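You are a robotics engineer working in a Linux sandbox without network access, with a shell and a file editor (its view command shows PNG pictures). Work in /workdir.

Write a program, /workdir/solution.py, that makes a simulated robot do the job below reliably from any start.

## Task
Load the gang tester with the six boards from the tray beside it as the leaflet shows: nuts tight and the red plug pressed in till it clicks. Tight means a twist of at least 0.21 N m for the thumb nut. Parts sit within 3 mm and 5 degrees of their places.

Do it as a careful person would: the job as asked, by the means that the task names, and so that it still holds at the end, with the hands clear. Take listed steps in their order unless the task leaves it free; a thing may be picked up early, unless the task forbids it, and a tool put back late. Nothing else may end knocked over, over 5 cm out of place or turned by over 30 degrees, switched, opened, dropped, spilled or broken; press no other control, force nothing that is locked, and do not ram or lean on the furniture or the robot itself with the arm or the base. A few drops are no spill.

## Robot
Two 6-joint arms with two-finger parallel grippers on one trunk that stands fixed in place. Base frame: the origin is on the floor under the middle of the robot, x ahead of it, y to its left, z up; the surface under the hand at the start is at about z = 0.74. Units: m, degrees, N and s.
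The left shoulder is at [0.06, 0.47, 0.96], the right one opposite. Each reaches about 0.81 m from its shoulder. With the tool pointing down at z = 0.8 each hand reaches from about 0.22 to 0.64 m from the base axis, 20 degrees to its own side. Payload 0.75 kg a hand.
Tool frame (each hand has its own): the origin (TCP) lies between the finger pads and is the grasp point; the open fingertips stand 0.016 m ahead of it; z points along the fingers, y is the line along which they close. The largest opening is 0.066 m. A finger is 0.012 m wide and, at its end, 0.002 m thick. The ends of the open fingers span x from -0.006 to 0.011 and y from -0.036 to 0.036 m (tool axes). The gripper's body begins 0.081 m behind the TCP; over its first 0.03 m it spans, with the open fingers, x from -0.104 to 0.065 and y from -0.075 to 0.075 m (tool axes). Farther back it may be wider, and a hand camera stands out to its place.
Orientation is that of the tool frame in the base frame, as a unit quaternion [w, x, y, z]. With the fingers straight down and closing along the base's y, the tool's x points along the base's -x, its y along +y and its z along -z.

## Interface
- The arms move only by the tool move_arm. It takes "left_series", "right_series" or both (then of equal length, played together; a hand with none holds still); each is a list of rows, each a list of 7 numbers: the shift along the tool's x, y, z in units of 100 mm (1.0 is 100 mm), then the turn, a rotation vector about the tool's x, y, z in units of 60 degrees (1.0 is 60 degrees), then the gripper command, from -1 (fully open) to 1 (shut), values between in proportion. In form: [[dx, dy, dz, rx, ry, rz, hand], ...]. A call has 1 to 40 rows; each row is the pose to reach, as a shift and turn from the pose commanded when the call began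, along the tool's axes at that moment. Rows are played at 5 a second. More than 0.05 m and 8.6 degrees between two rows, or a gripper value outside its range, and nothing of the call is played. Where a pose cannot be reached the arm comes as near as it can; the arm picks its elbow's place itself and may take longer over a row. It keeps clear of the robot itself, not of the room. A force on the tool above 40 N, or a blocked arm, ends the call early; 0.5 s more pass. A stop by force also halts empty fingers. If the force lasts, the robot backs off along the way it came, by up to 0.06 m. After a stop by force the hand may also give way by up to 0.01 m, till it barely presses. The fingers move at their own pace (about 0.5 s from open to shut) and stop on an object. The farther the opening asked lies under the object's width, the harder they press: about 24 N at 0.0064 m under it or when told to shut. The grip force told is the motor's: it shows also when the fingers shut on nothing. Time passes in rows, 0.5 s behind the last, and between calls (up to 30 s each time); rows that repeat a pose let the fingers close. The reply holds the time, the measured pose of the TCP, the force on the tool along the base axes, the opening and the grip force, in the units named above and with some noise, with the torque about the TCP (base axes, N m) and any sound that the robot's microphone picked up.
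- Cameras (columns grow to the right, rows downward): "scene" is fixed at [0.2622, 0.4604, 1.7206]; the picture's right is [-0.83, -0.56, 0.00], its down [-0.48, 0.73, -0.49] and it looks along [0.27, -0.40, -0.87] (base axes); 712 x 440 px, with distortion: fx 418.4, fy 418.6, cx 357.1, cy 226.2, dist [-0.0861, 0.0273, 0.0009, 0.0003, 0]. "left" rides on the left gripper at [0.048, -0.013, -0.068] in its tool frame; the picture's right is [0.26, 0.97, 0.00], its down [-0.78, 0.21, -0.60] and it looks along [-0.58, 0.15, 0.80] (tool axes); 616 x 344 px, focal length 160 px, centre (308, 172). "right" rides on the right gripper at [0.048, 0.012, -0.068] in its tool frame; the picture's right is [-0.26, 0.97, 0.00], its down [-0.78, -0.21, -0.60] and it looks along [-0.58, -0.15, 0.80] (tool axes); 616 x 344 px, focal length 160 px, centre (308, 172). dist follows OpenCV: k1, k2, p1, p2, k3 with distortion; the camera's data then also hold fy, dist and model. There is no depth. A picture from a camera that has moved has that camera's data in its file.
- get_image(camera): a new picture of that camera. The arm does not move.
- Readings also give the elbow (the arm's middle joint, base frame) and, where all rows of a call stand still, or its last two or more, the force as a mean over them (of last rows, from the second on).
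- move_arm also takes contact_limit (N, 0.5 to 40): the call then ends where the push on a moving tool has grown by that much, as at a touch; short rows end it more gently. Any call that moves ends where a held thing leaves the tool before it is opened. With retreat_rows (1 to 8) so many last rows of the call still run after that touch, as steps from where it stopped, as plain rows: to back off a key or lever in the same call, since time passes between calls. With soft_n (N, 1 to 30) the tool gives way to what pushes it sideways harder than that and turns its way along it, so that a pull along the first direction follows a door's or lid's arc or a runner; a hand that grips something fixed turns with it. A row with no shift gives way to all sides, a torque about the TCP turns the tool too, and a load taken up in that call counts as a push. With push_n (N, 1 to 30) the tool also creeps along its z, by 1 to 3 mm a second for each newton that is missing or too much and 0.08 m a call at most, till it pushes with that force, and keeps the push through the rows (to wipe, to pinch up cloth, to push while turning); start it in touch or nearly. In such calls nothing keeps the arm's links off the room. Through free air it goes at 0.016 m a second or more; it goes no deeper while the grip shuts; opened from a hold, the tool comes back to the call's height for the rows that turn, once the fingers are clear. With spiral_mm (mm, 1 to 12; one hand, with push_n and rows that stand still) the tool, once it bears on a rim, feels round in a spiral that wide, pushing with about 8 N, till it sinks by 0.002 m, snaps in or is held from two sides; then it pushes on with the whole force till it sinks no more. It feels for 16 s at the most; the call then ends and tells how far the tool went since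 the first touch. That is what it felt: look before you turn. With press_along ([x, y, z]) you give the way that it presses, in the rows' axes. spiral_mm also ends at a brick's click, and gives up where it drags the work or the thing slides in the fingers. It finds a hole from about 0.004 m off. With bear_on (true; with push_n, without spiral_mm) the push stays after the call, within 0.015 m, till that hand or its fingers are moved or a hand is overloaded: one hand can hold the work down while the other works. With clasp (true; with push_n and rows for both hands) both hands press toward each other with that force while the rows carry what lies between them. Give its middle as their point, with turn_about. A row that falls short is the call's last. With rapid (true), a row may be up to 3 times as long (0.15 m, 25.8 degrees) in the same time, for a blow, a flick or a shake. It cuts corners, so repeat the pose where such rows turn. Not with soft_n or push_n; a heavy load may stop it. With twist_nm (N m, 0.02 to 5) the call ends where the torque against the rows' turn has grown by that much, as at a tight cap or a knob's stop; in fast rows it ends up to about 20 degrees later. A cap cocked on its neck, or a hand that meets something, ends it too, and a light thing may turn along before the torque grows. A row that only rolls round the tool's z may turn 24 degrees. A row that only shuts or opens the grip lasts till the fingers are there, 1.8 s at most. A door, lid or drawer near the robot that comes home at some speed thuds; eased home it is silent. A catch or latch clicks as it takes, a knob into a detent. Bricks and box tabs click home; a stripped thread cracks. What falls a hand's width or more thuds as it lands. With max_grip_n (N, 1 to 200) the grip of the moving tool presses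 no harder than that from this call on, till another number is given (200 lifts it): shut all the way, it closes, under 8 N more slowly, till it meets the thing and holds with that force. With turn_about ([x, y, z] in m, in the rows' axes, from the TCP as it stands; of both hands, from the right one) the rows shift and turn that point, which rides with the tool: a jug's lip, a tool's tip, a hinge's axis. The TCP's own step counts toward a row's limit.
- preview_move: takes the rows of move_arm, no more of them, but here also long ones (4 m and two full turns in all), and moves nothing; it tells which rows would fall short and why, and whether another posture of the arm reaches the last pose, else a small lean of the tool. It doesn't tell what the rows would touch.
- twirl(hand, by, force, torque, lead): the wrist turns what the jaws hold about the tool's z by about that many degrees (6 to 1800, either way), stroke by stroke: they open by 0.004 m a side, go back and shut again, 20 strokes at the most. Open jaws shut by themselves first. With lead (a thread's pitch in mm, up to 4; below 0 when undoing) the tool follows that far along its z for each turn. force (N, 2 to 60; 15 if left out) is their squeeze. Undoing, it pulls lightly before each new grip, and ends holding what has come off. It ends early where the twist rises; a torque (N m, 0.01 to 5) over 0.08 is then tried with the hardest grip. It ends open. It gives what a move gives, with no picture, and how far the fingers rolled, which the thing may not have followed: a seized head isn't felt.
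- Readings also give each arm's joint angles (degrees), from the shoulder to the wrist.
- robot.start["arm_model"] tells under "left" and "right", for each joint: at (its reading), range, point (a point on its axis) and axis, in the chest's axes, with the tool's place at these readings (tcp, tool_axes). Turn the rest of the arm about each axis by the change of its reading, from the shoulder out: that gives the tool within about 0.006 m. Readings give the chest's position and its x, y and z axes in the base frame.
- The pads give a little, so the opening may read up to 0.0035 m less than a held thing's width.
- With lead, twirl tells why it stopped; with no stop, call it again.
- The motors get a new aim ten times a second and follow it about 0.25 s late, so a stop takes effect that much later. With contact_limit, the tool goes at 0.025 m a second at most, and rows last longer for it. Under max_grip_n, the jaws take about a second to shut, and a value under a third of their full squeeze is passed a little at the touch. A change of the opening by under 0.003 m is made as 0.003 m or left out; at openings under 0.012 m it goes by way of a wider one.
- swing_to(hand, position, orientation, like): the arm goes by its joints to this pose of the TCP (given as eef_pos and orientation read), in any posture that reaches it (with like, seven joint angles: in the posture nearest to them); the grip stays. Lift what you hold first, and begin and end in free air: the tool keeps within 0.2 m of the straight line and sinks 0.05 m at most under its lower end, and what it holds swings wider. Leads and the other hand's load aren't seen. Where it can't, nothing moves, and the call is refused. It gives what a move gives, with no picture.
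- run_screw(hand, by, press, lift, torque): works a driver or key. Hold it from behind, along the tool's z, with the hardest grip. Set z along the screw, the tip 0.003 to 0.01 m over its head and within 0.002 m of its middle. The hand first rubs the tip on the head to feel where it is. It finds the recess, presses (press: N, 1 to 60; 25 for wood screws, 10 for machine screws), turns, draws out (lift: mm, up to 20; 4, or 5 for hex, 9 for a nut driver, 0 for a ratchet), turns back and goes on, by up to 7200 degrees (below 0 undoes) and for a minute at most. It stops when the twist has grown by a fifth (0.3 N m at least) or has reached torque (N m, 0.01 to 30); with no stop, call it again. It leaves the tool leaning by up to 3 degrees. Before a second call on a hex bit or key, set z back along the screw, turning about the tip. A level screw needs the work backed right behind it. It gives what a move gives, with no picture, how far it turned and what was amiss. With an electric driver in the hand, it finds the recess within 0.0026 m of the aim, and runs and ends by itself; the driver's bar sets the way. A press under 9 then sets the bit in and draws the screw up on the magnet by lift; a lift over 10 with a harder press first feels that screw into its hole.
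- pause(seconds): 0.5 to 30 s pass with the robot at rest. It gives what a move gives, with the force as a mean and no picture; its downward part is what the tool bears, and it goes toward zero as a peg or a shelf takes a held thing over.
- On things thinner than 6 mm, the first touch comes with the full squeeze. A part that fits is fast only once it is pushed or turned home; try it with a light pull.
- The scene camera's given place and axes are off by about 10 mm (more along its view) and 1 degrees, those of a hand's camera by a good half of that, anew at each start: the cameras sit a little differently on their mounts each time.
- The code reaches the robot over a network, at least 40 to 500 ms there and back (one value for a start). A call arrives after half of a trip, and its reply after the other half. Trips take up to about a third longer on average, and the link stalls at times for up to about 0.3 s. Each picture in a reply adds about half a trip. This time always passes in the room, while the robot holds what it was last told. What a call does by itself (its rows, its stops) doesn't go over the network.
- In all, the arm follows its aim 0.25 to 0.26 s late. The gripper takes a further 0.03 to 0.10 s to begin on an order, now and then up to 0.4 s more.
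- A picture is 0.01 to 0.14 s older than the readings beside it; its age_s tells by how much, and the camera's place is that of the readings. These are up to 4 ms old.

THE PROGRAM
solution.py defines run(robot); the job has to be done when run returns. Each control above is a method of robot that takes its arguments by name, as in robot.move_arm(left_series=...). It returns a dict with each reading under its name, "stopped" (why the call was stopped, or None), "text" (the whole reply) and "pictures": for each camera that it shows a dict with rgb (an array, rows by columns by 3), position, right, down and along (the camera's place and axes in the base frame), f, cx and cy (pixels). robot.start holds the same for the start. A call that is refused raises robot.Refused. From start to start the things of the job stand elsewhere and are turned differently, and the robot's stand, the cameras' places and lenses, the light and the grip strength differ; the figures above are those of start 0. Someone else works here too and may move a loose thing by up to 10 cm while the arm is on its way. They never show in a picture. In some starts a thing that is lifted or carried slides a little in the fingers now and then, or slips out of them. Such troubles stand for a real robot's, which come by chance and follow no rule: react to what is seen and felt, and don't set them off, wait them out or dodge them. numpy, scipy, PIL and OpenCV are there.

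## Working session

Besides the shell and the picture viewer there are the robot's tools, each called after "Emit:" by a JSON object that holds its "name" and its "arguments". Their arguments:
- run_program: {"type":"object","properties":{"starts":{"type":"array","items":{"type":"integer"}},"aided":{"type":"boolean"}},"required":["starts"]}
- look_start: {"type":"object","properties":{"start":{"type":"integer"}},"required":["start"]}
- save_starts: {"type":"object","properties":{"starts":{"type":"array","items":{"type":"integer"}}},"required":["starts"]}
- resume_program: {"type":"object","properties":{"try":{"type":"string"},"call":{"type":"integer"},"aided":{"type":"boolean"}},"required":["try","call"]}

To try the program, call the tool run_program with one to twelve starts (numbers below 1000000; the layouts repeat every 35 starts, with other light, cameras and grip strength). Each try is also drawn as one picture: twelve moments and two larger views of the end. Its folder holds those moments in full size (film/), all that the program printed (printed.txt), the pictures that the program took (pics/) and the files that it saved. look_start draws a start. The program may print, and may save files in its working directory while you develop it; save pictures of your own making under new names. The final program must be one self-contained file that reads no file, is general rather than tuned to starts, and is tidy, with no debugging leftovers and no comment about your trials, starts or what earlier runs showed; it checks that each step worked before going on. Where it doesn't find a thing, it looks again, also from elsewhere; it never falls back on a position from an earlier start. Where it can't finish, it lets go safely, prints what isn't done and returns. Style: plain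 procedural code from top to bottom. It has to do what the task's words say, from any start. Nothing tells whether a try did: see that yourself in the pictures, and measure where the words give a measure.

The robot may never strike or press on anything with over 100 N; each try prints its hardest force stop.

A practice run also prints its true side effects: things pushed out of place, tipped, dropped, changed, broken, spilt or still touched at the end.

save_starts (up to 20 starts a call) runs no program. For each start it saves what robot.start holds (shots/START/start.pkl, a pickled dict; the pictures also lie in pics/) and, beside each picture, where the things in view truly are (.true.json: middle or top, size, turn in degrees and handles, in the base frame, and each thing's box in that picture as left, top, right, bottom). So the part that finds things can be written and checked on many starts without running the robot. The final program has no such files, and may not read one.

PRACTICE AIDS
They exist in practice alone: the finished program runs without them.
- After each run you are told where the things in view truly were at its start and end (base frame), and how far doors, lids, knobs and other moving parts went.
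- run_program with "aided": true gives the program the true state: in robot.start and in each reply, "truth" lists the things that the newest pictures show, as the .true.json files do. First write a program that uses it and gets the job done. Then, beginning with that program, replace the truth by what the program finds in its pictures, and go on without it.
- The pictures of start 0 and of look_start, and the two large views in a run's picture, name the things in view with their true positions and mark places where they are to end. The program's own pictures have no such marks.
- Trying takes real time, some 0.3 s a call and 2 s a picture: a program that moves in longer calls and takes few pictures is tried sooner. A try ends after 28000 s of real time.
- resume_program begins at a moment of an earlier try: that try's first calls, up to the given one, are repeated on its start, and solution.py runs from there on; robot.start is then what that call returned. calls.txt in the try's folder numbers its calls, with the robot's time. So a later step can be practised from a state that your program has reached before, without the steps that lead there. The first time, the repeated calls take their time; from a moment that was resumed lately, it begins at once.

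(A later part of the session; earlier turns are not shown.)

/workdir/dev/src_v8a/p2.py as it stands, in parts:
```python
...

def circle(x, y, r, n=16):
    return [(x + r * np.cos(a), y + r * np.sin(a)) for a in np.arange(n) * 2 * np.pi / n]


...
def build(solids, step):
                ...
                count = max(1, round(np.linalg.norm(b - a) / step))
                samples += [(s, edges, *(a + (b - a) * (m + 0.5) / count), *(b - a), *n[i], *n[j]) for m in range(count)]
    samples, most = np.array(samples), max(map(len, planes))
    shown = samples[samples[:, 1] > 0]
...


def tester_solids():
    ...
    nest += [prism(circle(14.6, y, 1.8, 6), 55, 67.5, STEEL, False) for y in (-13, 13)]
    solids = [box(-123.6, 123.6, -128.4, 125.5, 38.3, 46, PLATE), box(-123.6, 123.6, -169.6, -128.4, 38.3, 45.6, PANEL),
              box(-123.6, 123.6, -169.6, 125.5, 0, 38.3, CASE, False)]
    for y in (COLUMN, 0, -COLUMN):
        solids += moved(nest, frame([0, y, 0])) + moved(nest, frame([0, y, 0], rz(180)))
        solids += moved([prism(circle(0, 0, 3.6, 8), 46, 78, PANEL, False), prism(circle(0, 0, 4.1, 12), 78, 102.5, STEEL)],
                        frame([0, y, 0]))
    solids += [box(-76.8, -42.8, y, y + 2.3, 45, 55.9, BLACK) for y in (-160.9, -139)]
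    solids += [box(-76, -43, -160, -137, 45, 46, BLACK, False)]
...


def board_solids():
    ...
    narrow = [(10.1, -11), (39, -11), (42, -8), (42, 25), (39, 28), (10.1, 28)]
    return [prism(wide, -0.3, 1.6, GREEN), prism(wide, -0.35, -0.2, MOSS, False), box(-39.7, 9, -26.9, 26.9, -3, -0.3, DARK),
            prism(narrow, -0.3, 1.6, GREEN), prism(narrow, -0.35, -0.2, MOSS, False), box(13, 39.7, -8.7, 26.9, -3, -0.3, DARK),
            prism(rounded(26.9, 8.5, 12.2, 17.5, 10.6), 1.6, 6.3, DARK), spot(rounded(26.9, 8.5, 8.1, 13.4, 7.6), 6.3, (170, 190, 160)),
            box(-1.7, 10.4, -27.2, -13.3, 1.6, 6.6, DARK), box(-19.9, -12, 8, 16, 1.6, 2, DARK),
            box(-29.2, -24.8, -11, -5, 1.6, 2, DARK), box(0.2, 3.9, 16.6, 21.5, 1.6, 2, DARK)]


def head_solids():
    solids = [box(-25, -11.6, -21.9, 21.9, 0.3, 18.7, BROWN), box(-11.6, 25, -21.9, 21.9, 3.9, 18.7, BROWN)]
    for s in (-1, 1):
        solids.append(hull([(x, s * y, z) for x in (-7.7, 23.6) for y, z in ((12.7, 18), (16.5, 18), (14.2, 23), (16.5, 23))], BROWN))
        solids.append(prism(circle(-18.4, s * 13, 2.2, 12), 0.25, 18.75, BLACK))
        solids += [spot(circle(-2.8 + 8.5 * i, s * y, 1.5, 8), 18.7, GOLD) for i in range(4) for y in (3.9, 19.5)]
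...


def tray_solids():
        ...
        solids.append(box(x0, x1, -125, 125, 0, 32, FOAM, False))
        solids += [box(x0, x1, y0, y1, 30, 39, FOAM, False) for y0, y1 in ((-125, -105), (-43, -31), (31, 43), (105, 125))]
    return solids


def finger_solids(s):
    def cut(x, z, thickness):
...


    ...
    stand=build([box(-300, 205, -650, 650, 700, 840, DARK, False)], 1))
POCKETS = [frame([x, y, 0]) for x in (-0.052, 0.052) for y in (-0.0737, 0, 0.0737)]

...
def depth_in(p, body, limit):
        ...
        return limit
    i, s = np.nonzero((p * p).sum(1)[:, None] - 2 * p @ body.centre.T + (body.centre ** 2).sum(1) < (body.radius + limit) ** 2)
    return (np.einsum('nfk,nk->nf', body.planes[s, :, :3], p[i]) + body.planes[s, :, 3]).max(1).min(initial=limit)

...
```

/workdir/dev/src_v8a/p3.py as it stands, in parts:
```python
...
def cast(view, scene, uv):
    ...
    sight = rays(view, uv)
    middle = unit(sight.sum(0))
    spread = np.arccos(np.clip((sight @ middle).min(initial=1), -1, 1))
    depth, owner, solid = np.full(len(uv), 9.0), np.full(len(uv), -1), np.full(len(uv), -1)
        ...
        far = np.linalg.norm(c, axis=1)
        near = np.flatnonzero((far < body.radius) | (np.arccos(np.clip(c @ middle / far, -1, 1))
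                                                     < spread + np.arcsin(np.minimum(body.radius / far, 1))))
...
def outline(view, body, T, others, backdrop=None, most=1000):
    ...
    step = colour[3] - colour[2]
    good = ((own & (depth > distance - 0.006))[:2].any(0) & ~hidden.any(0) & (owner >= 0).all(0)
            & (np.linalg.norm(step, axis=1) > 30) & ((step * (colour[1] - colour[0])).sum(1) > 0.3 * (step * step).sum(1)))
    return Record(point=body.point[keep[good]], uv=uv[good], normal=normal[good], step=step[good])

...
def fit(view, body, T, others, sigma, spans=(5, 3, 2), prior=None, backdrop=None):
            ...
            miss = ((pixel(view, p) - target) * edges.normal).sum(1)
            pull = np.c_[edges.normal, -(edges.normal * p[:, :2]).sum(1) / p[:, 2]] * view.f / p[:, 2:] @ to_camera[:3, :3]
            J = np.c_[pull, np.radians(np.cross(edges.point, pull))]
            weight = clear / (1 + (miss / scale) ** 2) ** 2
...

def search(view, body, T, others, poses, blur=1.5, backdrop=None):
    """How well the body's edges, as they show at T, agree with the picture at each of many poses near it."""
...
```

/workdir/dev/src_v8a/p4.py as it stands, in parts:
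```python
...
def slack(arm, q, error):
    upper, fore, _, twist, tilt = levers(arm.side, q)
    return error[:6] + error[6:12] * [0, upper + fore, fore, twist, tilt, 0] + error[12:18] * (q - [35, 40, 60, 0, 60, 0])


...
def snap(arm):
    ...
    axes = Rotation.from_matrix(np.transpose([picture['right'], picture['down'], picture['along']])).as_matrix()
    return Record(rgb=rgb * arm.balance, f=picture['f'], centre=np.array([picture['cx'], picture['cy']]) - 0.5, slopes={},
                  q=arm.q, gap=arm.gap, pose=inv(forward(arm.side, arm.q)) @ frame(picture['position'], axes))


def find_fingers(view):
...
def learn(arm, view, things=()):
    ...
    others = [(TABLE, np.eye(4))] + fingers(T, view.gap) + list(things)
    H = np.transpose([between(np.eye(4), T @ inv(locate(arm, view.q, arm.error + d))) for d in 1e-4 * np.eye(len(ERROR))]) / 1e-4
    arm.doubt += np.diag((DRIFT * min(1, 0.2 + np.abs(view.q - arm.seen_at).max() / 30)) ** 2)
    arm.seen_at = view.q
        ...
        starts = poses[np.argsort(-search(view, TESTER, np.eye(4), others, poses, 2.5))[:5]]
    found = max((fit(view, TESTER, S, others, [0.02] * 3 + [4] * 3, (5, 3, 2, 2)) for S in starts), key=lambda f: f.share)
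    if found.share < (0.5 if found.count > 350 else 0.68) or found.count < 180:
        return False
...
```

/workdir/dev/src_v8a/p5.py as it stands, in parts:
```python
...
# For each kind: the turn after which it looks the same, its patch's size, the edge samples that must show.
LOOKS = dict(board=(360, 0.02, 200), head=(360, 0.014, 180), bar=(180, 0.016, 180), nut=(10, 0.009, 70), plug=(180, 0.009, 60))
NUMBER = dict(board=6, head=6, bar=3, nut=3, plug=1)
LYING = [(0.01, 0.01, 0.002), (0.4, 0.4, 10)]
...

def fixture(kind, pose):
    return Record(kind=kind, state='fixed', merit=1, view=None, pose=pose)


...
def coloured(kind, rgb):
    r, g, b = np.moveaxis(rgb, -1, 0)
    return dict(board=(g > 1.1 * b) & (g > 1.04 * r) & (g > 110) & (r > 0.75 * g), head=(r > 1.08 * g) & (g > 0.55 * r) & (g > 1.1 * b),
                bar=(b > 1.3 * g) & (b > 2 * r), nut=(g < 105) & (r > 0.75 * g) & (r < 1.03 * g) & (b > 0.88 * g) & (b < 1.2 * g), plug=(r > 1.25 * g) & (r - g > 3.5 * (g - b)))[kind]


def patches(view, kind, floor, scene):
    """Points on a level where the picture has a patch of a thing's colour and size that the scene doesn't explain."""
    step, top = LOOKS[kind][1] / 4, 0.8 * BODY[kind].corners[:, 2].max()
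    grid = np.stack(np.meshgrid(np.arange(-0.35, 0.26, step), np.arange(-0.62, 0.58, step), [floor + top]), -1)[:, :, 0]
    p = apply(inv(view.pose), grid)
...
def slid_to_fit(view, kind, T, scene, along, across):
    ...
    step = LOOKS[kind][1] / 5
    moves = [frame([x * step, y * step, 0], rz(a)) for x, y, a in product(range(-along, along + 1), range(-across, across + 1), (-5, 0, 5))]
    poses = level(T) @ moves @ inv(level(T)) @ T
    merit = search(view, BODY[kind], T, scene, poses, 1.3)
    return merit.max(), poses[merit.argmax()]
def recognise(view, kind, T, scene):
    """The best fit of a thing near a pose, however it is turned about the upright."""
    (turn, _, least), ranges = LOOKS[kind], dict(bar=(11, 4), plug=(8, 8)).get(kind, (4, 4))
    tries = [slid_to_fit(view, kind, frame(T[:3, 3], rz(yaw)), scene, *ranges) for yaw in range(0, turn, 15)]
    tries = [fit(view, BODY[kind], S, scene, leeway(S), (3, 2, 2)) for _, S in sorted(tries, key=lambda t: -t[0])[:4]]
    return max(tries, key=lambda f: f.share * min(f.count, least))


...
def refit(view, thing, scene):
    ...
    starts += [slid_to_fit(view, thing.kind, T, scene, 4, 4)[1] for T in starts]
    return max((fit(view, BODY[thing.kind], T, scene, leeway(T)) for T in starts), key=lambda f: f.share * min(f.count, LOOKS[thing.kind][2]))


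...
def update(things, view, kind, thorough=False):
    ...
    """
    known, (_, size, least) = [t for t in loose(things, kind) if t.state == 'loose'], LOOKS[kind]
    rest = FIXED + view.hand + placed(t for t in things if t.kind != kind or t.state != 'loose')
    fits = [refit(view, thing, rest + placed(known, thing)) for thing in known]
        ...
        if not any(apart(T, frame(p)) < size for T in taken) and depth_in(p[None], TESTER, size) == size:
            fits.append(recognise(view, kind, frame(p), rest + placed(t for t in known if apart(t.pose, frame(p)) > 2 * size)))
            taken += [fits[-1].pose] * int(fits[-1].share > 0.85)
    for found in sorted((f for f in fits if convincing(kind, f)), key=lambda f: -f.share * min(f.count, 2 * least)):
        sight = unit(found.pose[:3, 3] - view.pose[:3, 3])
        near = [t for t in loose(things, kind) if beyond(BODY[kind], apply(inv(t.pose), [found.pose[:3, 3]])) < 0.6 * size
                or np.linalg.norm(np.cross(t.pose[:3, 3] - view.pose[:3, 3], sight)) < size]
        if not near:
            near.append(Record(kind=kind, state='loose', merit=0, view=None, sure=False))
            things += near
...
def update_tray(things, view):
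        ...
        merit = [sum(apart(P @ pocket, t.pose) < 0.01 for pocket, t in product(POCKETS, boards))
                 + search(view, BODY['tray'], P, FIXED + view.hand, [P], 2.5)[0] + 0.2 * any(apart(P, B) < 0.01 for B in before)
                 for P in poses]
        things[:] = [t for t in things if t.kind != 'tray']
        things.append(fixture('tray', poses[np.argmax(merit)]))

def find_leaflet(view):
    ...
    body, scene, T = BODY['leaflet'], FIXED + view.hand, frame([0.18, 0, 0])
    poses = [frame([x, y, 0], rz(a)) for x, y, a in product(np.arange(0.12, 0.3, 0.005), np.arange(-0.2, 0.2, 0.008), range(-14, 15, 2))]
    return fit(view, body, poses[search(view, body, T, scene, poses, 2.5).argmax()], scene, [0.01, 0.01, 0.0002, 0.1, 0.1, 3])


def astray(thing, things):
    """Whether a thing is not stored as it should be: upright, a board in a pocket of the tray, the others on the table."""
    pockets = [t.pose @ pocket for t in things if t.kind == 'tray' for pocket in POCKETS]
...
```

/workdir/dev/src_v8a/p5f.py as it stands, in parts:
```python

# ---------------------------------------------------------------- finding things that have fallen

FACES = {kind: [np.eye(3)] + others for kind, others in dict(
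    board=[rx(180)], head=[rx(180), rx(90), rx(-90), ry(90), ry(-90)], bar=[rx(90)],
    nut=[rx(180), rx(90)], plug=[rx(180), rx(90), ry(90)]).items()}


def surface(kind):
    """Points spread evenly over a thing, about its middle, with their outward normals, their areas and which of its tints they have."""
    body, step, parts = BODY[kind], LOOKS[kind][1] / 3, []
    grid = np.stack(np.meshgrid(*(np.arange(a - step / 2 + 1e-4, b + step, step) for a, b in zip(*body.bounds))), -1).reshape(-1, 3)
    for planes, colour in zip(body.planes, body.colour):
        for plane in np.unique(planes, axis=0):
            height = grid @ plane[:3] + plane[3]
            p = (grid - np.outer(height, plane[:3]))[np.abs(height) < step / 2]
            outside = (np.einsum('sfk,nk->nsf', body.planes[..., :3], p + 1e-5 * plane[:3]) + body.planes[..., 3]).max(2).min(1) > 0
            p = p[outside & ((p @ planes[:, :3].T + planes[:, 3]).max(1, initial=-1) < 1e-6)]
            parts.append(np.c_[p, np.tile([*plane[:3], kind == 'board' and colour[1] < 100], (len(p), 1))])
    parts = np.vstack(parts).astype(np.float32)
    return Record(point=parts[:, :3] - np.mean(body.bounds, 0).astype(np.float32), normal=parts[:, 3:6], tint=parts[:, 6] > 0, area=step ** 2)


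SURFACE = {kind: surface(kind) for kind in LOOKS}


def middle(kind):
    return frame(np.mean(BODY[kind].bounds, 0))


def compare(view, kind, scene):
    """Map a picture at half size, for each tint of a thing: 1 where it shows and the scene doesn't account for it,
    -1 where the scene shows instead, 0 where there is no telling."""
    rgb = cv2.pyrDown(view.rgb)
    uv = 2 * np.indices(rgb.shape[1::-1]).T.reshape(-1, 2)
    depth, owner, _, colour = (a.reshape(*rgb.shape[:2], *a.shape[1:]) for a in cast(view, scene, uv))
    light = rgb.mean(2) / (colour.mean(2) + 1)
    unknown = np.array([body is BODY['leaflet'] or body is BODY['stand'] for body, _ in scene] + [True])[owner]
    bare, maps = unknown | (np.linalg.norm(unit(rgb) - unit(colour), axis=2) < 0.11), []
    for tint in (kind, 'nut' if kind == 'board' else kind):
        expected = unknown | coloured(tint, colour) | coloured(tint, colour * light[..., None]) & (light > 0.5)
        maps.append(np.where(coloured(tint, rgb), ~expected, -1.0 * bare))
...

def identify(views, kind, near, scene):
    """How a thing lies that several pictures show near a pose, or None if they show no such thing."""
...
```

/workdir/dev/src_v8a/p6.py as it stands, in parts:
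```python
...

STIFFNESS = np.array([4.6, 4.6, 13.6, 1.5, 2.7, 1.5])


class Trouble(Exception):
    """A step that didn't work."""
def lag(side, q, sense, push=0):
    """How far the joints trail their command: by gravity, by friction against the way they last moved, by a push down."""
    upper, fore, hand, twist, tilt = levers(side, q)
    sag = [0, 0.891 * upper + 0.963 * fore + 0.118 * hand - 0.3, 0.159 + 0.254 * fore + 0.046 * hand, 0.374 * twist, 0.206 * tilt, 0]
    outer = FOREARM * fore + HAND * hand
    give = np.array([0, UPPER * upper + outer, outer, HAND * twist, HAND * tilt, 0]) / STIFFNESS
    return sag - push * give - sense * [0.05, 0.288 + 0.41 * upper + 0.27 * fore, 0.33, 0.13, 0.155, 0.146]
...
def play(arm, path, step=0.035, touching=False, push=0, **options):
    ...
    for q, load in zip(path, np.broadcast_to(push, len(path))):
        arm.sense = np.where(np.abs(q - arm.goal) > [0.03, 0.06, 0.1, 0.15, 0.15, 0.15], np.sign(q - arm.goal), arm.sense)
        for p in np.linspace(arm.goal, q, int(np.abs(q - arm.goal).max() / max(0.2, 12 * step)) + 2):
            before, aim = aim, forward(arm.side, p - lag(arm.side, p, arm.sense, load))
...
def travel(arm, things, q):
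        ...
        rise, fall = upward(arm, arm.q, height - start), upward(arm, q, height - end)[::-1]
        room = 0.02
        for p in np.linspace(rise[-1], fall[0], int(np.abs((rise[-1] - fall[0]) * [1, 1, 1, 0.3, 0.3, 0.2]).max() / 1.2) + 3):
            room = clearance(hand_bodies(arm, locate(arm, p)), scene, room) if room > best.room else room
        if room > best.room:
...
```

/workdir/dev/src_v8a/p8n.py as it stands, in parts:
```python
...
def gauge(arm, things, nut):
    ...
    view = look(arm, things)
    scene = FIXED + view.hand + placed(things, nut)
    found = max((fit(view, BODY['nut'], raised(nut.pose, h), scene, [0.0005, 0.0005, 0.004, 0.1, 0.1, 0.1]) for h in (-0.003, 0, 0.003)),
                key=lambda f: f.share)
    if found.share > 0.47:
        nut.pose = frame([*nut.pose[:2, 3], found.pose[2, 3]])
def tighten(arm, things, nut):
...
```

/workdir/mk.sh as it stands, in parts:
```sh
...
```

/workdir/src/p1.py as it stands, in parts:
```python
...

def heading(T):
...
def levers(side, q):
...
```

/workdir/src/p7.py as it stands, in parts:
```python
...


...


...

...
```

```bash
cd /workdir; cp -r src dev/src_v8b; cat > dev/e3.py <<'E'
from sub import sub
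sub('p1','''    """How far the upper arm, the forearm and the hand stick out, and the hand's pull on the wrist's first two joints."""''',
'''    """How far the upper arm, the forearm and the hand stick out, and the hand's pull on two joints of the wrist."""''')
sub('p1','''def heading(T):''','''def lattice(*axes):
    """All points with their coordinates taken from these axes, one a row."""
    return np.stack(np.meshgrid(*axes), -1).reshape(-1, len(axes))


def heading(T):''')
sub('p2','''                samples += [(s, edges, *(a + (b - a) * (m + 0.5) / count), *(b - a), *n[i], *n[j]) for m in range(count)]
''','''                points = [a + (b - a) * (m + 0.5) / count for m in range(count)]
                samples += [(s, edges, *point, *(b - a), *n[i], *n[j]) for point in points]
''')
sub('p2','''    solids = [box(-123.6, 123.6, -128.4, 125.5, 38.3, 46, PLATE), box(-123.6, 123.6, -169.6, -128.4, 38.3, 45.6, PANEL),
''','''    stud = [prism(circle(0, 0, 3.6, 8), 46, 78, PANEL, False), prism(circle(0, 0, 4.1, 12), 78, 102.5, STEEL)]
    solids = [box(-123.6, 123.6, -128.4, 125.5, 38.3, 46, PLATE),
              box(-123.6, 123.6, -169.6, -128.4, 38.3, 45.6, PANEL),
''')
sub('p2','''        solids += moved(nest, frame([0, y, 0])) + moved(nest, frame([0, y, 0], rz(180)))
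        solids += moved([prism(circle(0, 0, 3.6, 8), 46, 78, PANEL, False), prism(circle(0, 0, 4.1, 12), 78, 102.5, STEEL)],
                        frame([0, y, 0]))
''','''        column = frame([0, y, 0])
        solids += moved(nest, column) + moved(nest, column @ frame(R=rz(180))) + moved(stud, column)
''')
s=open('/workdir/src/p2.py').read()
a,b=s.index('    return [prism(wide'),s.index('def head_solids')
s=s[:a]+'''    return [prism(wide, -0.3, 1.6, GREEN), prism(wide, -0.35, -0.2, MOSS, False),
            box(-39.7, 9, -26.9, 26.9, -3, -0.3, DARK),
            prism(narrow, -0.3, 1.6, GREEN), prism(narrow, -0.35, -0.2, MOSS, False),
            box(13, 39.7, -8.7, 26.9, -3, -0.3, DARK),
            prism(rounded(26.9, 8.5, 12.2, 17.5, 10.6), 1.6, 6.3, DARK),
            spot(rounded(26.9, 8.5, 8.1, 13.4, 7.6), 6.3, (170, 190, 160)),
            box(-1.7, 10.4, -27.2, -13.3, 1.6, 6.6, DARK), box(-19.9, -12, 8, 16, 1.6, 2, DARK),
            box(-29.2, -24.8, -11, -5, 1.6, 2, DARK), box(0.2, 3.9, 16.6, 21.5, 1.6, 2, DARK)]


'''+s[b:]
a,b=s.index('def finger_solids'),s.index('POCKETS =')
s=s[:a]+'''def nut_solids():
    return [prism(circle(0, 0, 14.25, 20), 4, 15, DARK), prism(circle(0, 0, 11.2), 0, 4, DARK),
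            spot(circle(0, 0, 6.1), 15, GOLD), spot(circle(0, 0, 4), 15.05, BLACK), spot(circle(0, 0, 4), 0.25, BLACK)]


def plug_solids():
    knob = [(x, y, 23.4 + s * z) for z, r in ((8.7, 2), (9.7, 1.73), (10.43, 1), (10.7, 0)) for s in (-1, 1)
            for x, y in rounded(0, 0, 13.5 + r, 8.4 + r, r)]
    return [hull(knob, RED), box(-13.6, 13.6, -9, 9, 0, 13.5, RED)]


def finger_solids(s):
    """The blade, its root and its rib, each given by the x, z and thickness of its corners."""
    parts = ([(-0.44, 16, 1.9), (9.44, 16, 1.9), (20.2, -38, 20.4), (-19.7, -38, 20.4)],
             [(21, -37, 21), (-20, -37, 21), (-26.5, -57, 24), (30.5, -48, 24), (31.5, -60, 24), (-20.5, -85, 24),
              (19.5, -85, 24)],
             [(13, -10, 12.5), (-9, -10, 12.5), (19, -37, 25), (-19, -37, 25), (-20, -70, 29), (20, -70, 29)])
    return [hull([(x, s * (0.1 * (16 - z) + y), z) for x, z, thickness in part for y in (0, thickness)], DARK, k == 0)
            for k, part in enumerate(parts)]


def palm_solids():
    return [box(-36, 32, -76, 76, -112, -78, DARK), box(-34, 34, -34, 34, -235, -112, DARK),
            slab([(30, -84), (48, -70), (61, -74), (68, -87), (55, -97)], 24, DARK),
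            slab([(-36, -116), (-97, -95), (-112, -126), (-76, -149)], 25, DARK)]


TESTER = build(tester_solids(), 0.0025)
TABLE = build([box(-340, 330, -700, 700, -20, 0, TEAL, False)], 1)
FINGERS = {s: build(finger_solids(s), 0.001) for s in (-1, 1)}
PALM = build(palm_solids(), 0.008)
BODY = dict(
    board=build(board_solids(), 0.0012),
    head=build(head_solids(), 0.0012),
    bar=build([box(-50, 50, -12, 12, 0, 11.8, BLUE), spot(circle(0, 0, 4.6), 11.8, (12, 25, 60))], 0.0012),
    nut=build(nut_solids(), 0.0012),
    plug=build(plug_solids(), 0.001),
    tray=build(tray_solids(), 0.004),
    leaflet=build([slab([(0, 0), (160, 0), (153, 266)], 215, WHITE)], 0.004),
    stand=build([box(-300, 205, -650, 650, 700, 840, DARK, False)], 1))
'''+s[b:]
open('/workdir/src/p2.py','w').write(s)
sub('p2','''def circle(''','''def slab(profile, half_width, colour):
    return hull([(x, y, z) for x, z in profile for y in (-half_width, half_width)], colour)


def circle(''')
sub('p2','''    for s in (-1, 1):
        solids.append(hull([(x, s * y, z) for x in (-7.7, 23.6) for y, z in ((12.7, 18), (16.5, 18), (14.2, 23), (16.5, 23))], BROWN))
''','''    rib = (12.7, 18), (16.5, 18), (14.2, 23), (16.5, 23)
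    for s in (-1, 1):
        solids.append(hull([(x, s * y, z) for x in (-7.7, 23.6) for y, z in rib], BROWN))
''')
sub('p2','''        solids += [box(x0, x1, y0, y1, 30, 39, FOAM, False) for y0, y1 in ((-125, -105), (-43, -31), (31, 43), (105, 125))]
''','''        solids += [box(x0, x1, *y, 30, 39, FOAM, False) for y in ((-125, -105), (-43, -31), (31, 43), (105, 125))]
''')
sub('p2','''    i, s = np.nonzero((p * p).sum(1)[:, None] - 2 * p @ body.centre.T + (body.centre ** 2).sum(1) < (body.radius + limit) ** 2)
''','''    squared = (p * p).sum(1)[:, None] - 2 * p @ body.centre.T + (body.centre ** 2).sum(1)
    i, s = np.nonzero(squared < (body.radius + limit) ** 2)
''')
sub('p3','''    middle = unit(sight.sum(0))
    spread = np.arccos(np.clip((sight @ middle).min(initial=1), -1, 1))''','''    axis = unit(sight.sum(0))
    spread = np.arccos(np.clip((sight @ axis).min(initial=1), -1, 1))''')
sub('p3','c @ middle / far','c @ axis / far')
sub('p3','''    good = ((own & (depth > distance - 0.006))[:2].any(0) & ~hidden.any(0) & (owner >= 0).all(0)
            & (np.linalg.norm(step, axis=1) > 30) & ((step * (colour[1] - colour[0])).sum(1) > 0.3 * (step * step).sum(1)))
''','''    contrast = np.linalg.norm(step, axis=1)
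    good = ((own & (depth > distance - 0.006))[:2].any(0) & ~hidden.any(0) & (owner >= 0).all(0)
            & (contrast > 30) & ((step * (colour[1] - colour[0])).sum(1) > 0.3 * contrast ** 2))
''')
sub('p3','''            pull = np.c_[edges.normal, -(edges.normal * p[:, :2]).sum(1) / p[:, 2]] * view.f / p[:, 2:] @ to_camera[:3, :3]
''','''            across = np.c_[edges.normal, -(edges.normal * p[:, :2]).sum(1) / p[:, 2]]
            pull = across * view.f / p[:, 2:] @ to_camera[:3, :3]
''')
sub('p4','''    return error[:6] + error[6:12] * [0, upper + fore, fore, twist, tilt, 0] + error[12:18] * (q - [35, 40, 60, 0, 60, 0])
''','''    offset, sag, gain = error[:18].reshape(3, 6)
    return offset + sag * [0, upper + fore, fore, twist, tilt, 0] + gain * (q - [35, 40, 60, 0, 60, 0])
''')
sub('p4','''    return Record(rgb=rgb * arm.balance, f=picture['f'], centre=np.array([picture['cx'], picture['cy']]) - 0.5, slopes={},
                  q=arm.q, gap=arm.gap, pose=inv(forward(arm.side, arm.q)) @ frame(picture['position'], axes))
''','''    return Record(rgb=rgb * arm.balance, f=picture['f'], centre=np.array([picture['cx'], picture['cy']]) - 0.5,
                  pose=inv(forward(arm.side, arm.q)) @ frame(picture['position'], axes),
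                  q=arm.q, gap=arm.gap, slopes={})
''')
sub('p4','''    H = np.transpose([between(np.eye(4), T @ inv(locate(arm, view.q, arm.error + d))) for d in 1e-4 * np.eye(len(ERROR))]) / 1e-4
''','''    varied = [locate(arm, view.q, arm.error + d) for d in 1e-4 * np.eye(len(ERROR))]
    H = np.transpose([between(np.eye(4), T @ inv(V)) for V in varied]) / 1e-4
''')
sub('p4','''    found = max((fit(view, TESTER, S, others, [0.02] * 3 + [4] * 3, (5, 3, 2, 2)) for S in starts), key=lambda f: f.share)
''','''    found = best_fit(fit(view, TESTER, S, others, [0.02] * 3 + [4] * 3, (5, 3, 2, 2)) for S in starts)
''')
sub('p3','''def search(''','''def best_fit(fits, enough=1):
    """The fit with the largest share of its edges found; fewer samples than enough count against it."""
    return max(fits, key=lambda f: f.share * min(f.count, enough))


def search(''')
sub('p5','''LOOKS = dict(board=(360, 0.02, 200), head=(360, 0.014, 180), bar=(180, 0.016, 180), nut=(10, 0.009, 70), plug=(180, 0.009, 60))
''','''LOOKS = dict(board=Record(turn=360, size=0.02, least=200),
             head=Record(turn=360, size=0.014, least=180),
             bar=Record(turn=180, size=0.016, least=180),
             nut=Record(turn=10, size=0.009, least=70),
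             plug=Record(turn=180, size=0.009, least=60))
''')
s=open('/workdir/src/p5.py').read()
a,b=s.index("    return dict(board=(g > 1.1"),s.index('def patches')
s=s[:a]+'''    return dict(board=(g > 1.1 * b) & (g > 1.04 * r) & (g > 110) & (r > 0.75 * g),
                head=(r > 1.08 * g) & (g > 0.55 * r) & (g > 1.1 * b),
                bar=(b > 1.3 * g) & (b > 2 * r),
                nut=(g < 105) & (r > 0.75 * g) & (r < 1.03 * g) & (b > 0.88 * g) & (b < 1.2 * g),
                plug=(r > 1.25 * g) & (r - g > 3.5 * (g - b)))[kind]


'''+s[b:]
open('/workdir/src/p5.py','w').write(s)
sub('p5','''    moves = [frame([x * step, y * step, 0], rz(a)) for x, y, a in product(range(-along, along + 1), range(-across, across + 1), (-5, 0, 5))]
''','''    moves = [frame([x * step, y * step, 0], rz(a))
             for x, y, a in product(range(-along, along + 1), range(-across, across + 1), (-5, 0, 5))]
''')
sub('p5','''    (turn, _, least), ranges = LOOKS[kind], dict(bar=(11, 4), plug=(8, 8)).get(kind, (4, 4))
    tries = [slid_to_fit(view, kind, frame(T[:3, 3], rz(yaw)), scene, *ranges) for yaw in range(0, turn, 15)]
    tries = [fit(view, BODY[kind], S, scene, leeway(S), (3, 2, 2)) for _, S in sorted(tries, key=lambda t: -t[0])[:4]]
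    return max(tries, key=lambda f: f.share * min(f.count, least))
''','''    looks, ranges = LOOKS[kind], dict(bar=(11, 4), plug=(8, 8)).get(kind, (4, 4))
    tries = [slid_to_fit(view, kind, frame(T[:3, 3], rz(yaw)), scene, *ranges) for yaw in range(0, looks.turn, 15)]
    tries = sorted(tries, key=lambda t: -t[0])[:4]
    return best_fit((fit(view, BODY[kind], S, scene, leeway(S), (3, 2, 2)) for _, S in tries), looks.least)
''')
sub('p5','''    return max((fit(view, BODY[thing.kind], T, scene, leeway(T)) for T in starts), key=lambda f: f.share * min(f.count, LOOKS[thing.kind][2]))
''','''    return best_fit((fit(view, BODY[thing.kind], T, scene, leeway(T)) for T in starts), LOOKS[thing.kind].least)
''')
sub('p5','''    known, (_, size, least) = [t for t in loose(things, kind) if t.state == 'loose'], LOOKS[kind]
''','''    size, least = LOOKS[kind].size, LOOKS[kind].least
    known = [t for t in loose(things, kind) if t.state == 'loose']
''')
sub('p5','''            fits.append(recognise(view, kind, frame(p), rest + placed(t for t in known if apart(t.pose, frame(p)) > 2 * size)))
''','''            neighbours = placed(t for t in known if apart(t.pose, frame(p)) > 2 * size)
            fits.append(recognise(view, kind, frame(p), rest + neighbours))
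''')
sub('p5','''        near = [t for t in loose(things, kind) if beyond(BODY[kind], apply(inv(t.pose), [found.pose[:3, 3]])) < 0.6 * size
''','''        near = [t for t in loose(things, kind)
                if beyond(BODY[kind], apply(inv(t.pose), [found.pose[:3, 3]])) < 0.6 * size
''')
sub('p5','''                 + search(view, BODY['tray'], P, FIXED + view.hand, [P], 2.5)[0] + 0.2 * any(apart(P, B) < 0.01 for B in before)
                 for P in poses]
''','''                 + search(view, BODY['tray'], P, FIXED + view.hand, [P], 2.5)[0]
                 + 0.2 * any(apart(P, B) < 0.01 for B in before) for P in poses]
''')
sub('p5','''    poses = [frame([x, y, 0], rz(a)) for x, y, a in product(np.arange(0.12, 0.3, 0.005), np.arange(-0.2, 0.2, 0.008), range(-14, 15, 2))]
    return fit(view, body, poses[search(view, body, T, scene, poses, 2.5).argmax()], scene, [0.01, 0.01, 0.0002, 0.1, 0.1, 3])
''','''    poses = [frame([x, y, 0], rz(a))
             for x, y, a in product(np.arange(0.12, 0.3, 0.005), np.arange(-0.2, 0.2, 0.008), range(-14, 15, 2))]
    T = poses[search(view, body, T, scene, poses, 2.5).argmax()]
    return fit(view, body, T, scene, [0.01, 0.01, 0.0002, 0.1, 0.1, 3])
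''')
sub('p5','''    """Whether a thing is not stored as it should be: upright, a board in a pocket of the tray, the others on the table."""''',
'''    """Whether a thing is not stored upright: a board in a pocket of the tray, the others on the table."""''')
open('/workdir/src/p5f.py','w').write('''

# ---------------------------------------------------------------- finding things that have fallen

FACES = {kind: [np.eye(3)] + others for kind, others in dict(
    board=[rx(180)], head=[rx(180), rx(90), rx(-90), ry(90), ry(-90)], bar=[rx(90)],
    nut=[rx(180), rx(90)], plug=[rx(180), rx(90), ry(90)]).items()}


def surface(kind):
    """Points spread evenly over a thing, about its middle, with their outward normals, tints and area."""
    body, step, parts = BODY[kind], LOOKS[kind].size / 3, []
    grid = lattice(*(np.arange(a - step / 2 + 1e-4, b + step, step) for a, b in zip(*body.bounds)))
    for planes, colour in zip(body.planes, body.colour):
        for plane in np.unique(planes, axis=0):
            height = grid @ plane[:3] + plane[3]
            p = (grid - np.outer(height, plane[:3]))[np.abs(height) < step / 2]
            heights = np.einsum('sfk,nk->nsf', body.planes[..., :3], p + 1e-5 * plane[:3]) + body.planes[..., 3]
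            p = p[(heights.max(2).min(1) > 0) & ((p @ planes[:, :3].T + planes[:, 3]).max(1, initial=-1) < 1e-6)]
            parts.append(np.c_[p, np.tile([*plane[:3], kind == 'board' and colour[1] < 100], (len(p), 1))])
    parts = np.vstack(parts).astype(np.float32)
    return Record(point=parts[:, :3] - np.mean(body.bounds, 0).astype(np.float32), normal=parts[:, 3:6],
                  tint=parts[:, 6] > 0, area=step ** 2)


SURFACE = {kind: surface(kind) for kind in LOOKS}


def middle(kind):
    return frame(np.mean(BODY[kind].bounds, 0))


def compare(view, kind, scene):
    """Map a picture at half size, for each tint of a thing.

    1 where the tint shows and the scene doesn't account for it, -1 where the scene shows, 0 where there is no telling.
    """
    rgb = cv2.pyrDown(view.rgb)
    uv = 2 * np.indices(rgb.shape[1::-1]).T.reshape(-1, 2)
    depth, owner, _, colour = (a.reshape(*rgb.shape[:2], *a.shape[1:]) for a in cast(view, scene, uv))
    light = rgb.mean(2) / (colour.mean(2) + 1)
    unknown = np.array([body is BODY['leaflet'] or body is BODY['stand'] for body, _ in scene] + [True])[owner]
    bare, maps = unknown | (np.linalg.norm(unit(rgb) - unit(colour), axis=2) < 0.11), []
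    for tint in (kind, 'nut' if kind == 'board' else kind):
        expected = unknown | coloured(tint, colour) | coloured(tint, colour * light[..., None]) & (light > 0.5)
        maps.append(np.where(coloured(tint, rgb), ~expected, -1.0 * bare))
    view.odd, view.depth = np.dstack(maps).astype(np.float32), depth.astype(np.float32)


def odd_blobs(view, kind):
    """Where patches lie that are about as wide and large as a thing, the likeliest first."""
    odd, blobs = ((view.odd.max(2) > 0) & (view.depth < 0.45)).astype(np.uint8), []
    contours, _ = cv2.findContours(odd, cv2.RETR_EXTERNAL, cv2.CHAIN_APPROX_SIMPLE)
    odd = cv2.medianBlur(cv2.drawContours(odd, contours, -1, 1, cv2.FILLED), 3)
    width, (count, label) = cv2.distanceTransform(odd, cv2.DIST_L2, 5), cv2.connectedComponents(odd)
    for patch in (label == k for k in range(1, count)):
        far = np.median(view.depth[patch]) - 0.01
        scale = 2 * far / view.f / LOOKS[kind].size
        merit = min(1, (width[patch].max() - 0.5) * scale) - max(0, np.log(patch.sum() * scale ** 2 / 25))
        uv = 2 * np.average(np.argwhere(patch), 0, width[patch])[::-1]
        blobs.append((merit, apply(view.pose, far * rays(view, [uv])[0])))
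    return [p for merit, p in sorted(blobs, key=lambda blob: -blob[0]) if merit > 0.4]


def cover(views, kind, poses):
    """For poses of a thing's middle: the area that the pictures bear out less the area that they deny, and all of it."""
    skin, agreed, shown = SURFACE[kind], 0, 0
    for view in views:
        to_camera = (inv(view.pose) @ poses).astype(np.float32)
        p = apply(to_camera, skin.point)
        uv, far = pixel(view, p) / 2, np.sqrt(np.einsum('pnk,pnk->pn', p, p))
        frontal = np.maximum(-np.einsum('pnk,pnk->pn', skin.normal @ to_camera[:, :3, :3].swapaxes(1, 2), p), 0)
        weight = frontal / far ** 3 * (far < sample(view.depth, uv) + 0.004) * inside(view, 2 * uv) * skin.area
        odd = sample(view.odd, uv)
        agreed, shown = agreed + (weight * np.where(skin.tint, odd[..., 1], odd[..., 0])).sum(1), shown + weight.sum(1)
    return agreed, shown


def relief(scene, p):
    """The scene's heights round a point, in steps of 2 mm, once with their edges pared off and once widened."""
    above = Record(pose=frame([p[0] - 0.1, p[1] + 0.1, 8], rx(180)), f=4000, centre=0)
    depth = cast(above, scene, np.indices((100, 100)).T.reshape(-1, 2))[0]
    height, kernel = np.maximum(8 - depth, 0).reshape(100, 100).astype(np.float32), np.ones((3, 3))
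    return Record(corner=above.pose[:2, 3], height=np.dstack([cv2.erode(height, kernel), cv2.dilate(height, kernel)]))


def lower(ground, kind, poses):
    """Bring poses of a thing's middle to rest on the ground. Gives how far each is from having support all round."""
    p = apply(poses.astype(np.float32), SURFACE[kind].point)
    sunk = sample(ground.height, (p[..., :2] - ground.corner) * [500, -500]) - p[..., 2:]
    lift = np.clip(0, *sunk.max(1).T)
    poses[:, 2, 3] += lift
    outward = (p[..., :2] - poses[:, None, :2, 3]) @ np.transpose(circle(0, 0, 1, 6))
    support = outward - 6 * np.maximum(lift[:, None] - sunk[..., 1], 0)[..., None]
    return np.maximum(-support.max(1).min(1), 0)


def jostle(views, ground, kind, poses):
    """The best pose of a thing's middle that shrinking random steps find from groups of poses; firm and flat counts."""
    size, full = LOOKS[kind].size, cover(views, kind, poses[:, 0])[1].mean() + 1e-9
    for keep, step in zip((6, 5, 4, 3, 3, 2, 2, 2, 1, 1), (1, 1, 0.8, 0.6, 0.5, 0.4, 0.3, 0.2, 0.1, 0)):
        tries = poses.reshape(-1, 4, 4)
        merit = -lower(ground, kind, tries) / (2 * size) - 0.15 * np.arccos(np.abs(tries[:, 2, :3]).max(1).clip(0, 1))
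        merit = (merit + cover(views, kind, tries)[0] / full).reshape(len(poses), -1)
        best = np.argsort(-merit.max(1))[:keep]
        poses = np.repeat(poses[best, merit[best].argmax(1)][:, None], 30, 1)
        steps = np.random.normal(size=(keep, 30, 6)) * np.linspace(0, 1.3 * step, 30)[:, None]
        steps[:, ::2, 2:5] = 0
        turns = Rotation.from_rotvec(13 * steps[..., 3:].reshape(-1, 3), degrees=True).as_matrix()
        poses[..., :3, 3] += 0.5 * size * steps[..., :3]
        poses[..., :3, :3] = turns.reshape(keep, 30, 3, 3) @ poses[..., :3, :3]
    return poses[0, 0]


def leaning(spread):
    return Rotation.from_rotvec([*np.random.normal(0, spread, 2), 0], degrees=True).as_matrix()


def any_pose(views, kind, p, scene):
    """The likeliest poses of a thing near a point, one for each side that it may lie on and each quarter turn."""
    grid = p + lattice(*[np.arange(-0.045, 0.046, 0.003)] * 3)
    glow, size = np.exp(-((grid - p) ** 2).sum(1) / 0.06 ** 2), LOOKS[kind].size
    for view in views:
        blur = size * view.f / 2 / np.linalg.norm(p - view.pose[:3, 3])
        soft = cv2.GaussianBlur(np.maximum(view.odd.max(2), 0), (0, 0), blur)
        glow *= 0.1 + sample(soft, pixel(view, apply(inv(view.pose), grid)) / 2)
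    centre, poses = grid[glow.argmax()], []
    ground = relief(scene, centre)
    for face, quarter in product(FACES[kind], range(0, 360, 90)):
        tries = [[frame(np.random.normal(centre, size / 4), leaning(lean) @ rz(yaw + k) @ face) for k in range(30)]
                 for yaw, lean in product(range(quarter, quarter + 90, 30), (0, 20))]
        poses.append(jostle(views, ground, kind, np.array(tries)))
    return [T @ inv(middle(kind)) for T in poses]


def agreement(views, kind, T):
    agreed, shown = cover(views, kind, (T @ middle(kind))[None])
    return agreed[0] / (shown[0] + 1e-9)


def polish(views, kind, T, scene):
    """A pose drawn toward the edges in several pictures, and the share of them that was found."""
    fits = [fit(view, BODY[kind], T, scene + view.hand, [0.002] * 3 + [3] * 3, (4, 2)) for view in views]
    change = np.average([between(T, f.pose) for f in fits], 0, [f.share ** 3 * f.count + 1e-9 for f in fits])
    return T @ nudge(change), np.average([f.share for f in fits], 0, [f.count + 1 for f in fits])


'''+(lambda s:s[s.index('def identify'):])(open('/workdir/src/p5f.py').read()) if False else '')
E
python - <<'E'
s=open('/workdir/dev/e3.py').read()
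s=s.replace("open('/workdir/src/p5f.py','w').write('''","tail=(lambda s:s[s.index('def identify'):])(open('/workdir/src/p5f.py').read())\nopen('/workdir/src/p5f.py','w').write('''")
s=s.replace("""'''+(lambda s:s[s.index('def identify'):])(open('/workdir/src/p5f.py').read()) if False else '')""","'''+tail)")
open('/workdir/dev/e3.py','w').write(s)
E
cat >> dev/e3.py <<'E'
sub('p6','''    """How far the joints trail their command: by gravity, by friction against the way they last moved, by a push down."""''',
'''    """How far the joints trail their command: by gravity, by friction against their last move, by a push down."""''')
sub('p6','''    sag = [0, 0.891 * upper + 0.963 * fore + 0.118 * hand - 0.3, 0.159 + 0.254 * fore + 0.046 * hand, 0.374 * twist, 0.206 * tilt, 0]
''','''    sag = [0, 0.891 * upper + 0.963 * fore + 0.118 * hand - 0.3, 0.159 + 0.254 * fore + 0.046 * hand,
           0.374 * twist, 0.206 * tilt, 0]
''')
sub('p6','''        arm.sense = np.where(np.abs(q - arm.goal) > [0.03, 0.06, 0.1, 0.15, 0.15, 0.15], np.sign(q - arm.goal), arm.sense)
''','''        arm.sense = np.where(np.abs(q - arm.goal) > NOTICEABLE, np.sign(q - arm.goal), arm.sense)
''')
sub('p6','''171])

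STIFFNESS = np.array([4.6, 4.6, 13.6, 1.5, 2.7, 1.5])
''','''171])
STIFFNESS = np.array([4.6, 4.6, 13.6, 1.5, 2.7, 1.5])
NOTICEABLE = np.array([0.03, 0.06, 0.1, 0.15, 0.15, 0.15])
''')
sub('p6','''        room = 0.02
        for p in np.linspace(rise[-1], fall[0], int(np.abs((rise[-1] - fall[0]) * [1, 1, 1, 0.3, 0.3, 0.2]).max() / 1.2) + 3):
''','''        room, turn = 0.02, np.abs((rise[-1] - fall[0]) * [1, 1, 1, 0.3, 0.3, 0.2]).max()
        for p in np.linspace(rise[-1], fall[0], int(turn / 1.2) + 3):
''')
s=open('/workdir/src/p7.py').read()
a,b=s.index("GRASP = "),s.index('TIP, SPARE')
s=s[:a]+'''GRASP = dict(
    board=Record(ways=[(0, 0, 0.056), (-0.004, 0, 0.056), (-0.009, 0, 0.056)],
                 z=0.0008, low=-0.003, entry=0.004, play=0.0019),
    head=Record(ways=[(-0.008, 0, 0.0438), (-0.014, 0, 0.0438), (0, 0, 0.0438), (0, 90, 0.05)],
                z=0.012, low=0.003, entry=0.010, play=0.0019),
    bar=Record(ways=[(0, 0, 0.024), (0.02, 0, 0.024), (-0.02, 0, 0.024)],
               z=0.007, low=0.002, entry=0.025, play=0.0022),
    nut=Record(ways=[(0, 0, 0.0276)], z=0.0095, low=0.002, entry=0.0075, play=0.0037),
    plug=Record(ways=[(0, 0, 0.0212), (0, 90, 0.0304)], z=0.024, low=0.014, entry=0.005, play=0.0022))
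'''+s[b:]
open('/workdir/src/p7.py','w').write(s)
sub('p7','''    """The hand's pose in a thing's frame, its fingers passing through the grip's place down to the lowest level allowed."""''',
'''    """The hand's pose in a thing's frame, its fingers passing through the grip's place as far down as allowed."""''')
sub('p7','''    ends, best = [], Record(cost=np.inf)
    for arm, (rank, (x, yaw, width)), pitch, roll in product(arms, enumerate(GRASP[kind].ways), range(-57, 58, 3), (0, 180)):
''','''    ends, best, ways = [], Record(cost=np.inf), enumerate(GRASP[kind].ways)
    for arm, (rank, (x, yaw, width)), pitch, roll in product(arms, ways, range(-57, 58, 3), (0, 180)):
''')
sub('p7','''    spots = [frame([x, y, ON_TABLE[kind]], rz(yaw)) for x, y in product((-0.21, -0.25), (0.03, 0.11, -0.05)) for yaw in range(0, 360, 30)]
''','''    spots = [frame([x, y, ON_TABLE[kind]], rz(yaw))
             for x, y, yaw in product((-0.21, -0.25), (0.03, 0.11, -0.05), range(0, 360, 30))]
''')
sub('p7','''    """The next carry for one of some things: straight to the seat, or else to a spot from which a better grip can be had."""''',
'''    """The next carry for one of some things: straight to the seat, or else to a spot that allows a better grip."""''')
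sub('p7','''    """The shift that gets a thing farthest from the others without taking it through any of them, or else any small one."""''',
'''    """The shift that gets a thing farthest from the others without taking it through them, or else any small one."""''')
sub('p7','''        moves.append(Record(cost=pitch / 20 + stance(arm, T, 0.03) + stance(arm, frame(shift) @ T, 0.03), arm=arm,
                            G=inv(thing.pose) @ T, width=-SPARE, thing=thing, source=thing.pose, target=None, shift=shift))
''','''        moves.append(Record(cost=pitch / 20 + stance(arm, T, 0.03) + stance(arm, frame(shift) @ T, 0.03),
                            arm=arm, G=inv(thing.pose) @ T, width=-SPARE, shift=shift,
                            thing=thing, source=thing.pose, target=None))
''')
sub('p7','''    """The next move toward filling a seat, if there is one. Things that lie astray come first, as they may be in the way."""''',
'''    """The next move toward filling a seat, if there is one. Things astray come first, as they may be in the way."""''')
sub('p7','''        thing = choice[0]
        move = route(''','''        thing, single = choice[0], len(choice) == 1
        in_tray = kind == 'board' and abs(thing.pose[2, 3] - IN_TRAY) < 0.005
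        move = route(''')
sub('p7','and len(choice) == 1 and thing.pose[2, 2] < UPRIGHT','and single and thing.pose[2, 2] < UPRIGHT')
sub('p7',"and len(choice) == 1 and not (kind == 'board' and abs(thing.pose[2, 3] - IN_TRAY) < 0.005):","and single and not in_tray:")
sub('p8','''    """Look the table over, and learn from that where the camera sits on the hand and how the arm errs. Gives the pictures."""''',
'''    """Look the table over, to learn where the camera sits on the hand and how the arm errs. Gives the pictures."""''')
sub('p8','''                hidden = cast(eye, obstacles(things, thing), pixel(eye, sight))[0] < np.linalg.norm(sight, axis=1) - 0.01
                options.append(Record(cost=cost / 20 + hidden.mean() + 2 * back''','''                depth = cast(eye, obstacles(things, thing), pixel(eye, sight))[0]
                hidden = np.mean(depth < np.linalg.norm(sight, axis=1) - 0.01)
                options.append(Record(cost=cost / 20 + hidden + 2 * back''')
sub('p8','''        best = max(options, key=lambda o: min([np.linalg.norm(o.way - c.way) for c in chosen], default=o.way[2]) - o.cost)
''','''        merit = [min([np.linalg.norm(o.way - c.way) for c in chosen], default=o.way[2]) - o.cost for o in options]
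        best = options[np.argmax(merit)]
''')
sub('p8','''                    things.append(Record(kind=kind, state='fallen', merit=1, view=None, pose=frame(p) @ inv(middle(kind))))
''','''                    things.append(new_thing(kind, frame(p) @ inv(middle(kind)), 'fallen'))
''')
sub('p5','''def fixture(kind, pose):
    return Record(kind=kind, state='fixed', merit=1, view=None, pose=pose)
''','''def new_thing(kind, pose, state, merit=1):
    """A thing is fixed, loose, fallen, held or set. Its merit tells how well it was seen, and is 0 once it is gone."""
    return Record(kind=kind, pose=pose, state=state, merit=merit, view=None, sure=False)
''')
sub('p5',"near.append(Record(kind=kind, state='loose', merit=0, view=None, sure=False))","near.append(new_thing(kind, found.pose, 'loose', merit=0))")
sub('p5',"fixture('tray', poses[np.argmax(merit)])","new_thing('tray', poses[np.argmax(merit)], 'fixed')")
sub('p9','''    leaflet = max(map(find_leaflet, views[::len(LOOKOUTS)]), key=lambda f: f.share)
    things = [fixture('leaflet', leaflet.pose), fixture('stand', nudge(right.error[18:24]) @ right.base)]
''','''    leaflet = best_fit(map(find_leaflet, views[::len(LOOKOUTS)])).pose
    stand = nudge(right.error[18:24]) @ right.base
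    things = [new_thing('leaflet', leaflet, 'fixed'), new_thing('stand', stand, 'fixed')]
''')
sub('p8','''    """Fit the load to a picture: as it was held, unless its having slid fits clearly better, the more so in a flat view."""''',
'''    """Fit the load to a picture: as it was held, unless a slide fits clearly better, the more so in a flat view."""''')
sub('p8','''    slips = [T @ frame([0.002 * x, 0, 0.002 * z], ry(5 * a)) @ arm.held for x, z, a in product(range(-6, 7), range(-6, 7), range(-3, 4))]
''','''    slips = [T @ frame([0.002 * x, 0, 0.002 * z], ry(5 * a)) @ arm.held
             for x, z, a in product(range(-6, 7), range(-6, 7), range(-3, 4))]
''')
sub('p8',"max((fit(view, body, S, scene, sigma, (3, 2, 2)) for S in starts), key=lambda f: f.share)","best_fit(fit(view, body, S, scene, sigma, (3, 2, 2)) for S in starts)")
sub('p8','''        play(arm, down + [within_reach(arm, T) for T in goals[1:]], 0.004, True, [0] * len(down) + [PRESS] * len(goals[1:]))
''','''        about = [within_reach(arm, T) for T in goals[1:]]
        play(arm, down + about, 0.004, True, [0] * len(down) + [PRESS] * len(about))
''')
sub('p8','''    """Fit a thing where it was let go. Where the picture agrees as well with its standing over the target, that holds."""''',
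'''    """Fit a thing where it was let go. If its standing over the target fits the picture as well, that holds."""''')
sub('p8n','''    scene = FIXED + view.hand + placed(things, nut)
    found = max((fit(view, BODY['nut'], raised(nut.pose, h), scene, [0.0005, 0.0005, 0.004, 0.1, 0.1, 0.1]) for h in (-0.003, 0, 0.003)),
                key=lambda f: f.share)
''','''    scene, sigma = FIXED + view.hand + placed(things, nut), [0.0005, 0.0005, 0.004, 0.1, 0.1, 0.1]
    found = best_fit(fit(view, BODY['nut'], raised(nut.pose, h), scene, sigma) for h in (-0.003, 0, 0.003))
''')
sub('p8n','''    """Run a nut down stroke by stroke. Tells whether it is tight: down on the bar, its twist has ended three strokes."""''',
'''    """Run a nut down stroke by stroke. It is tight once it is down on the bar and its twist has ended three strokes."""''')
import re,glob
for f in glob.glob('/workdir/src/p*.py'):
    s=open(f).read()
    s=re.sub(r'(LOOKS\[[a-z.]+\])\[([012])\]',lambda m:m[1]+'.'+['turn','size','least'][int(m[2])],s); open(f,'w').write(s)
E
cd dev && python e3.py; cd ..; awk 'length>120{print FILENAME":"FNR": "length": "$0}' src/p*.py | cut -c1-220; ./mk.sh; grep -n "LOOKS\|fixture" src/p*.py | grep -v "\.size\|\.least\|\.turn"; grep -n "fixture\|LOOKS\[" dev/hook.py
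```

```text
src/p5f.py:66: 121:     """For poses of a thing's middle: the area that the pictures bear out less the area that they deny, and all of it."""
src/p5.py:6:LOOKS = dict(board=Record(turn=360, size=0.02, least=200),
src/p5.py:83:    looks, ranges = LOOKS[kind], dict(bar=(11, 4), plug=(8, 8)).get(kind, (4, 4))
src/p5f.py:26:SURFACE = {kind: surface(kind) for kind in LOOKS}
src/p8.py:49:    for kind in LOOKS:
src/p9.py:93:    for view, kind in product(views, LOOKS):
src/p9.py:95:    for view in survey(arms, things) if any(lost(things, kind) for kind in LOOKS) else ():
src/p9.py:97:        if not any(lost(things, kind) for kind in LOOKS):
153:        if not any(t.kind=='leaflet' for t in things): things.append(fixture('leaflet',pickle.load(open('/workdir/dev/leaflets.pkl','rb'))[path.split('/')[-2]]))
```

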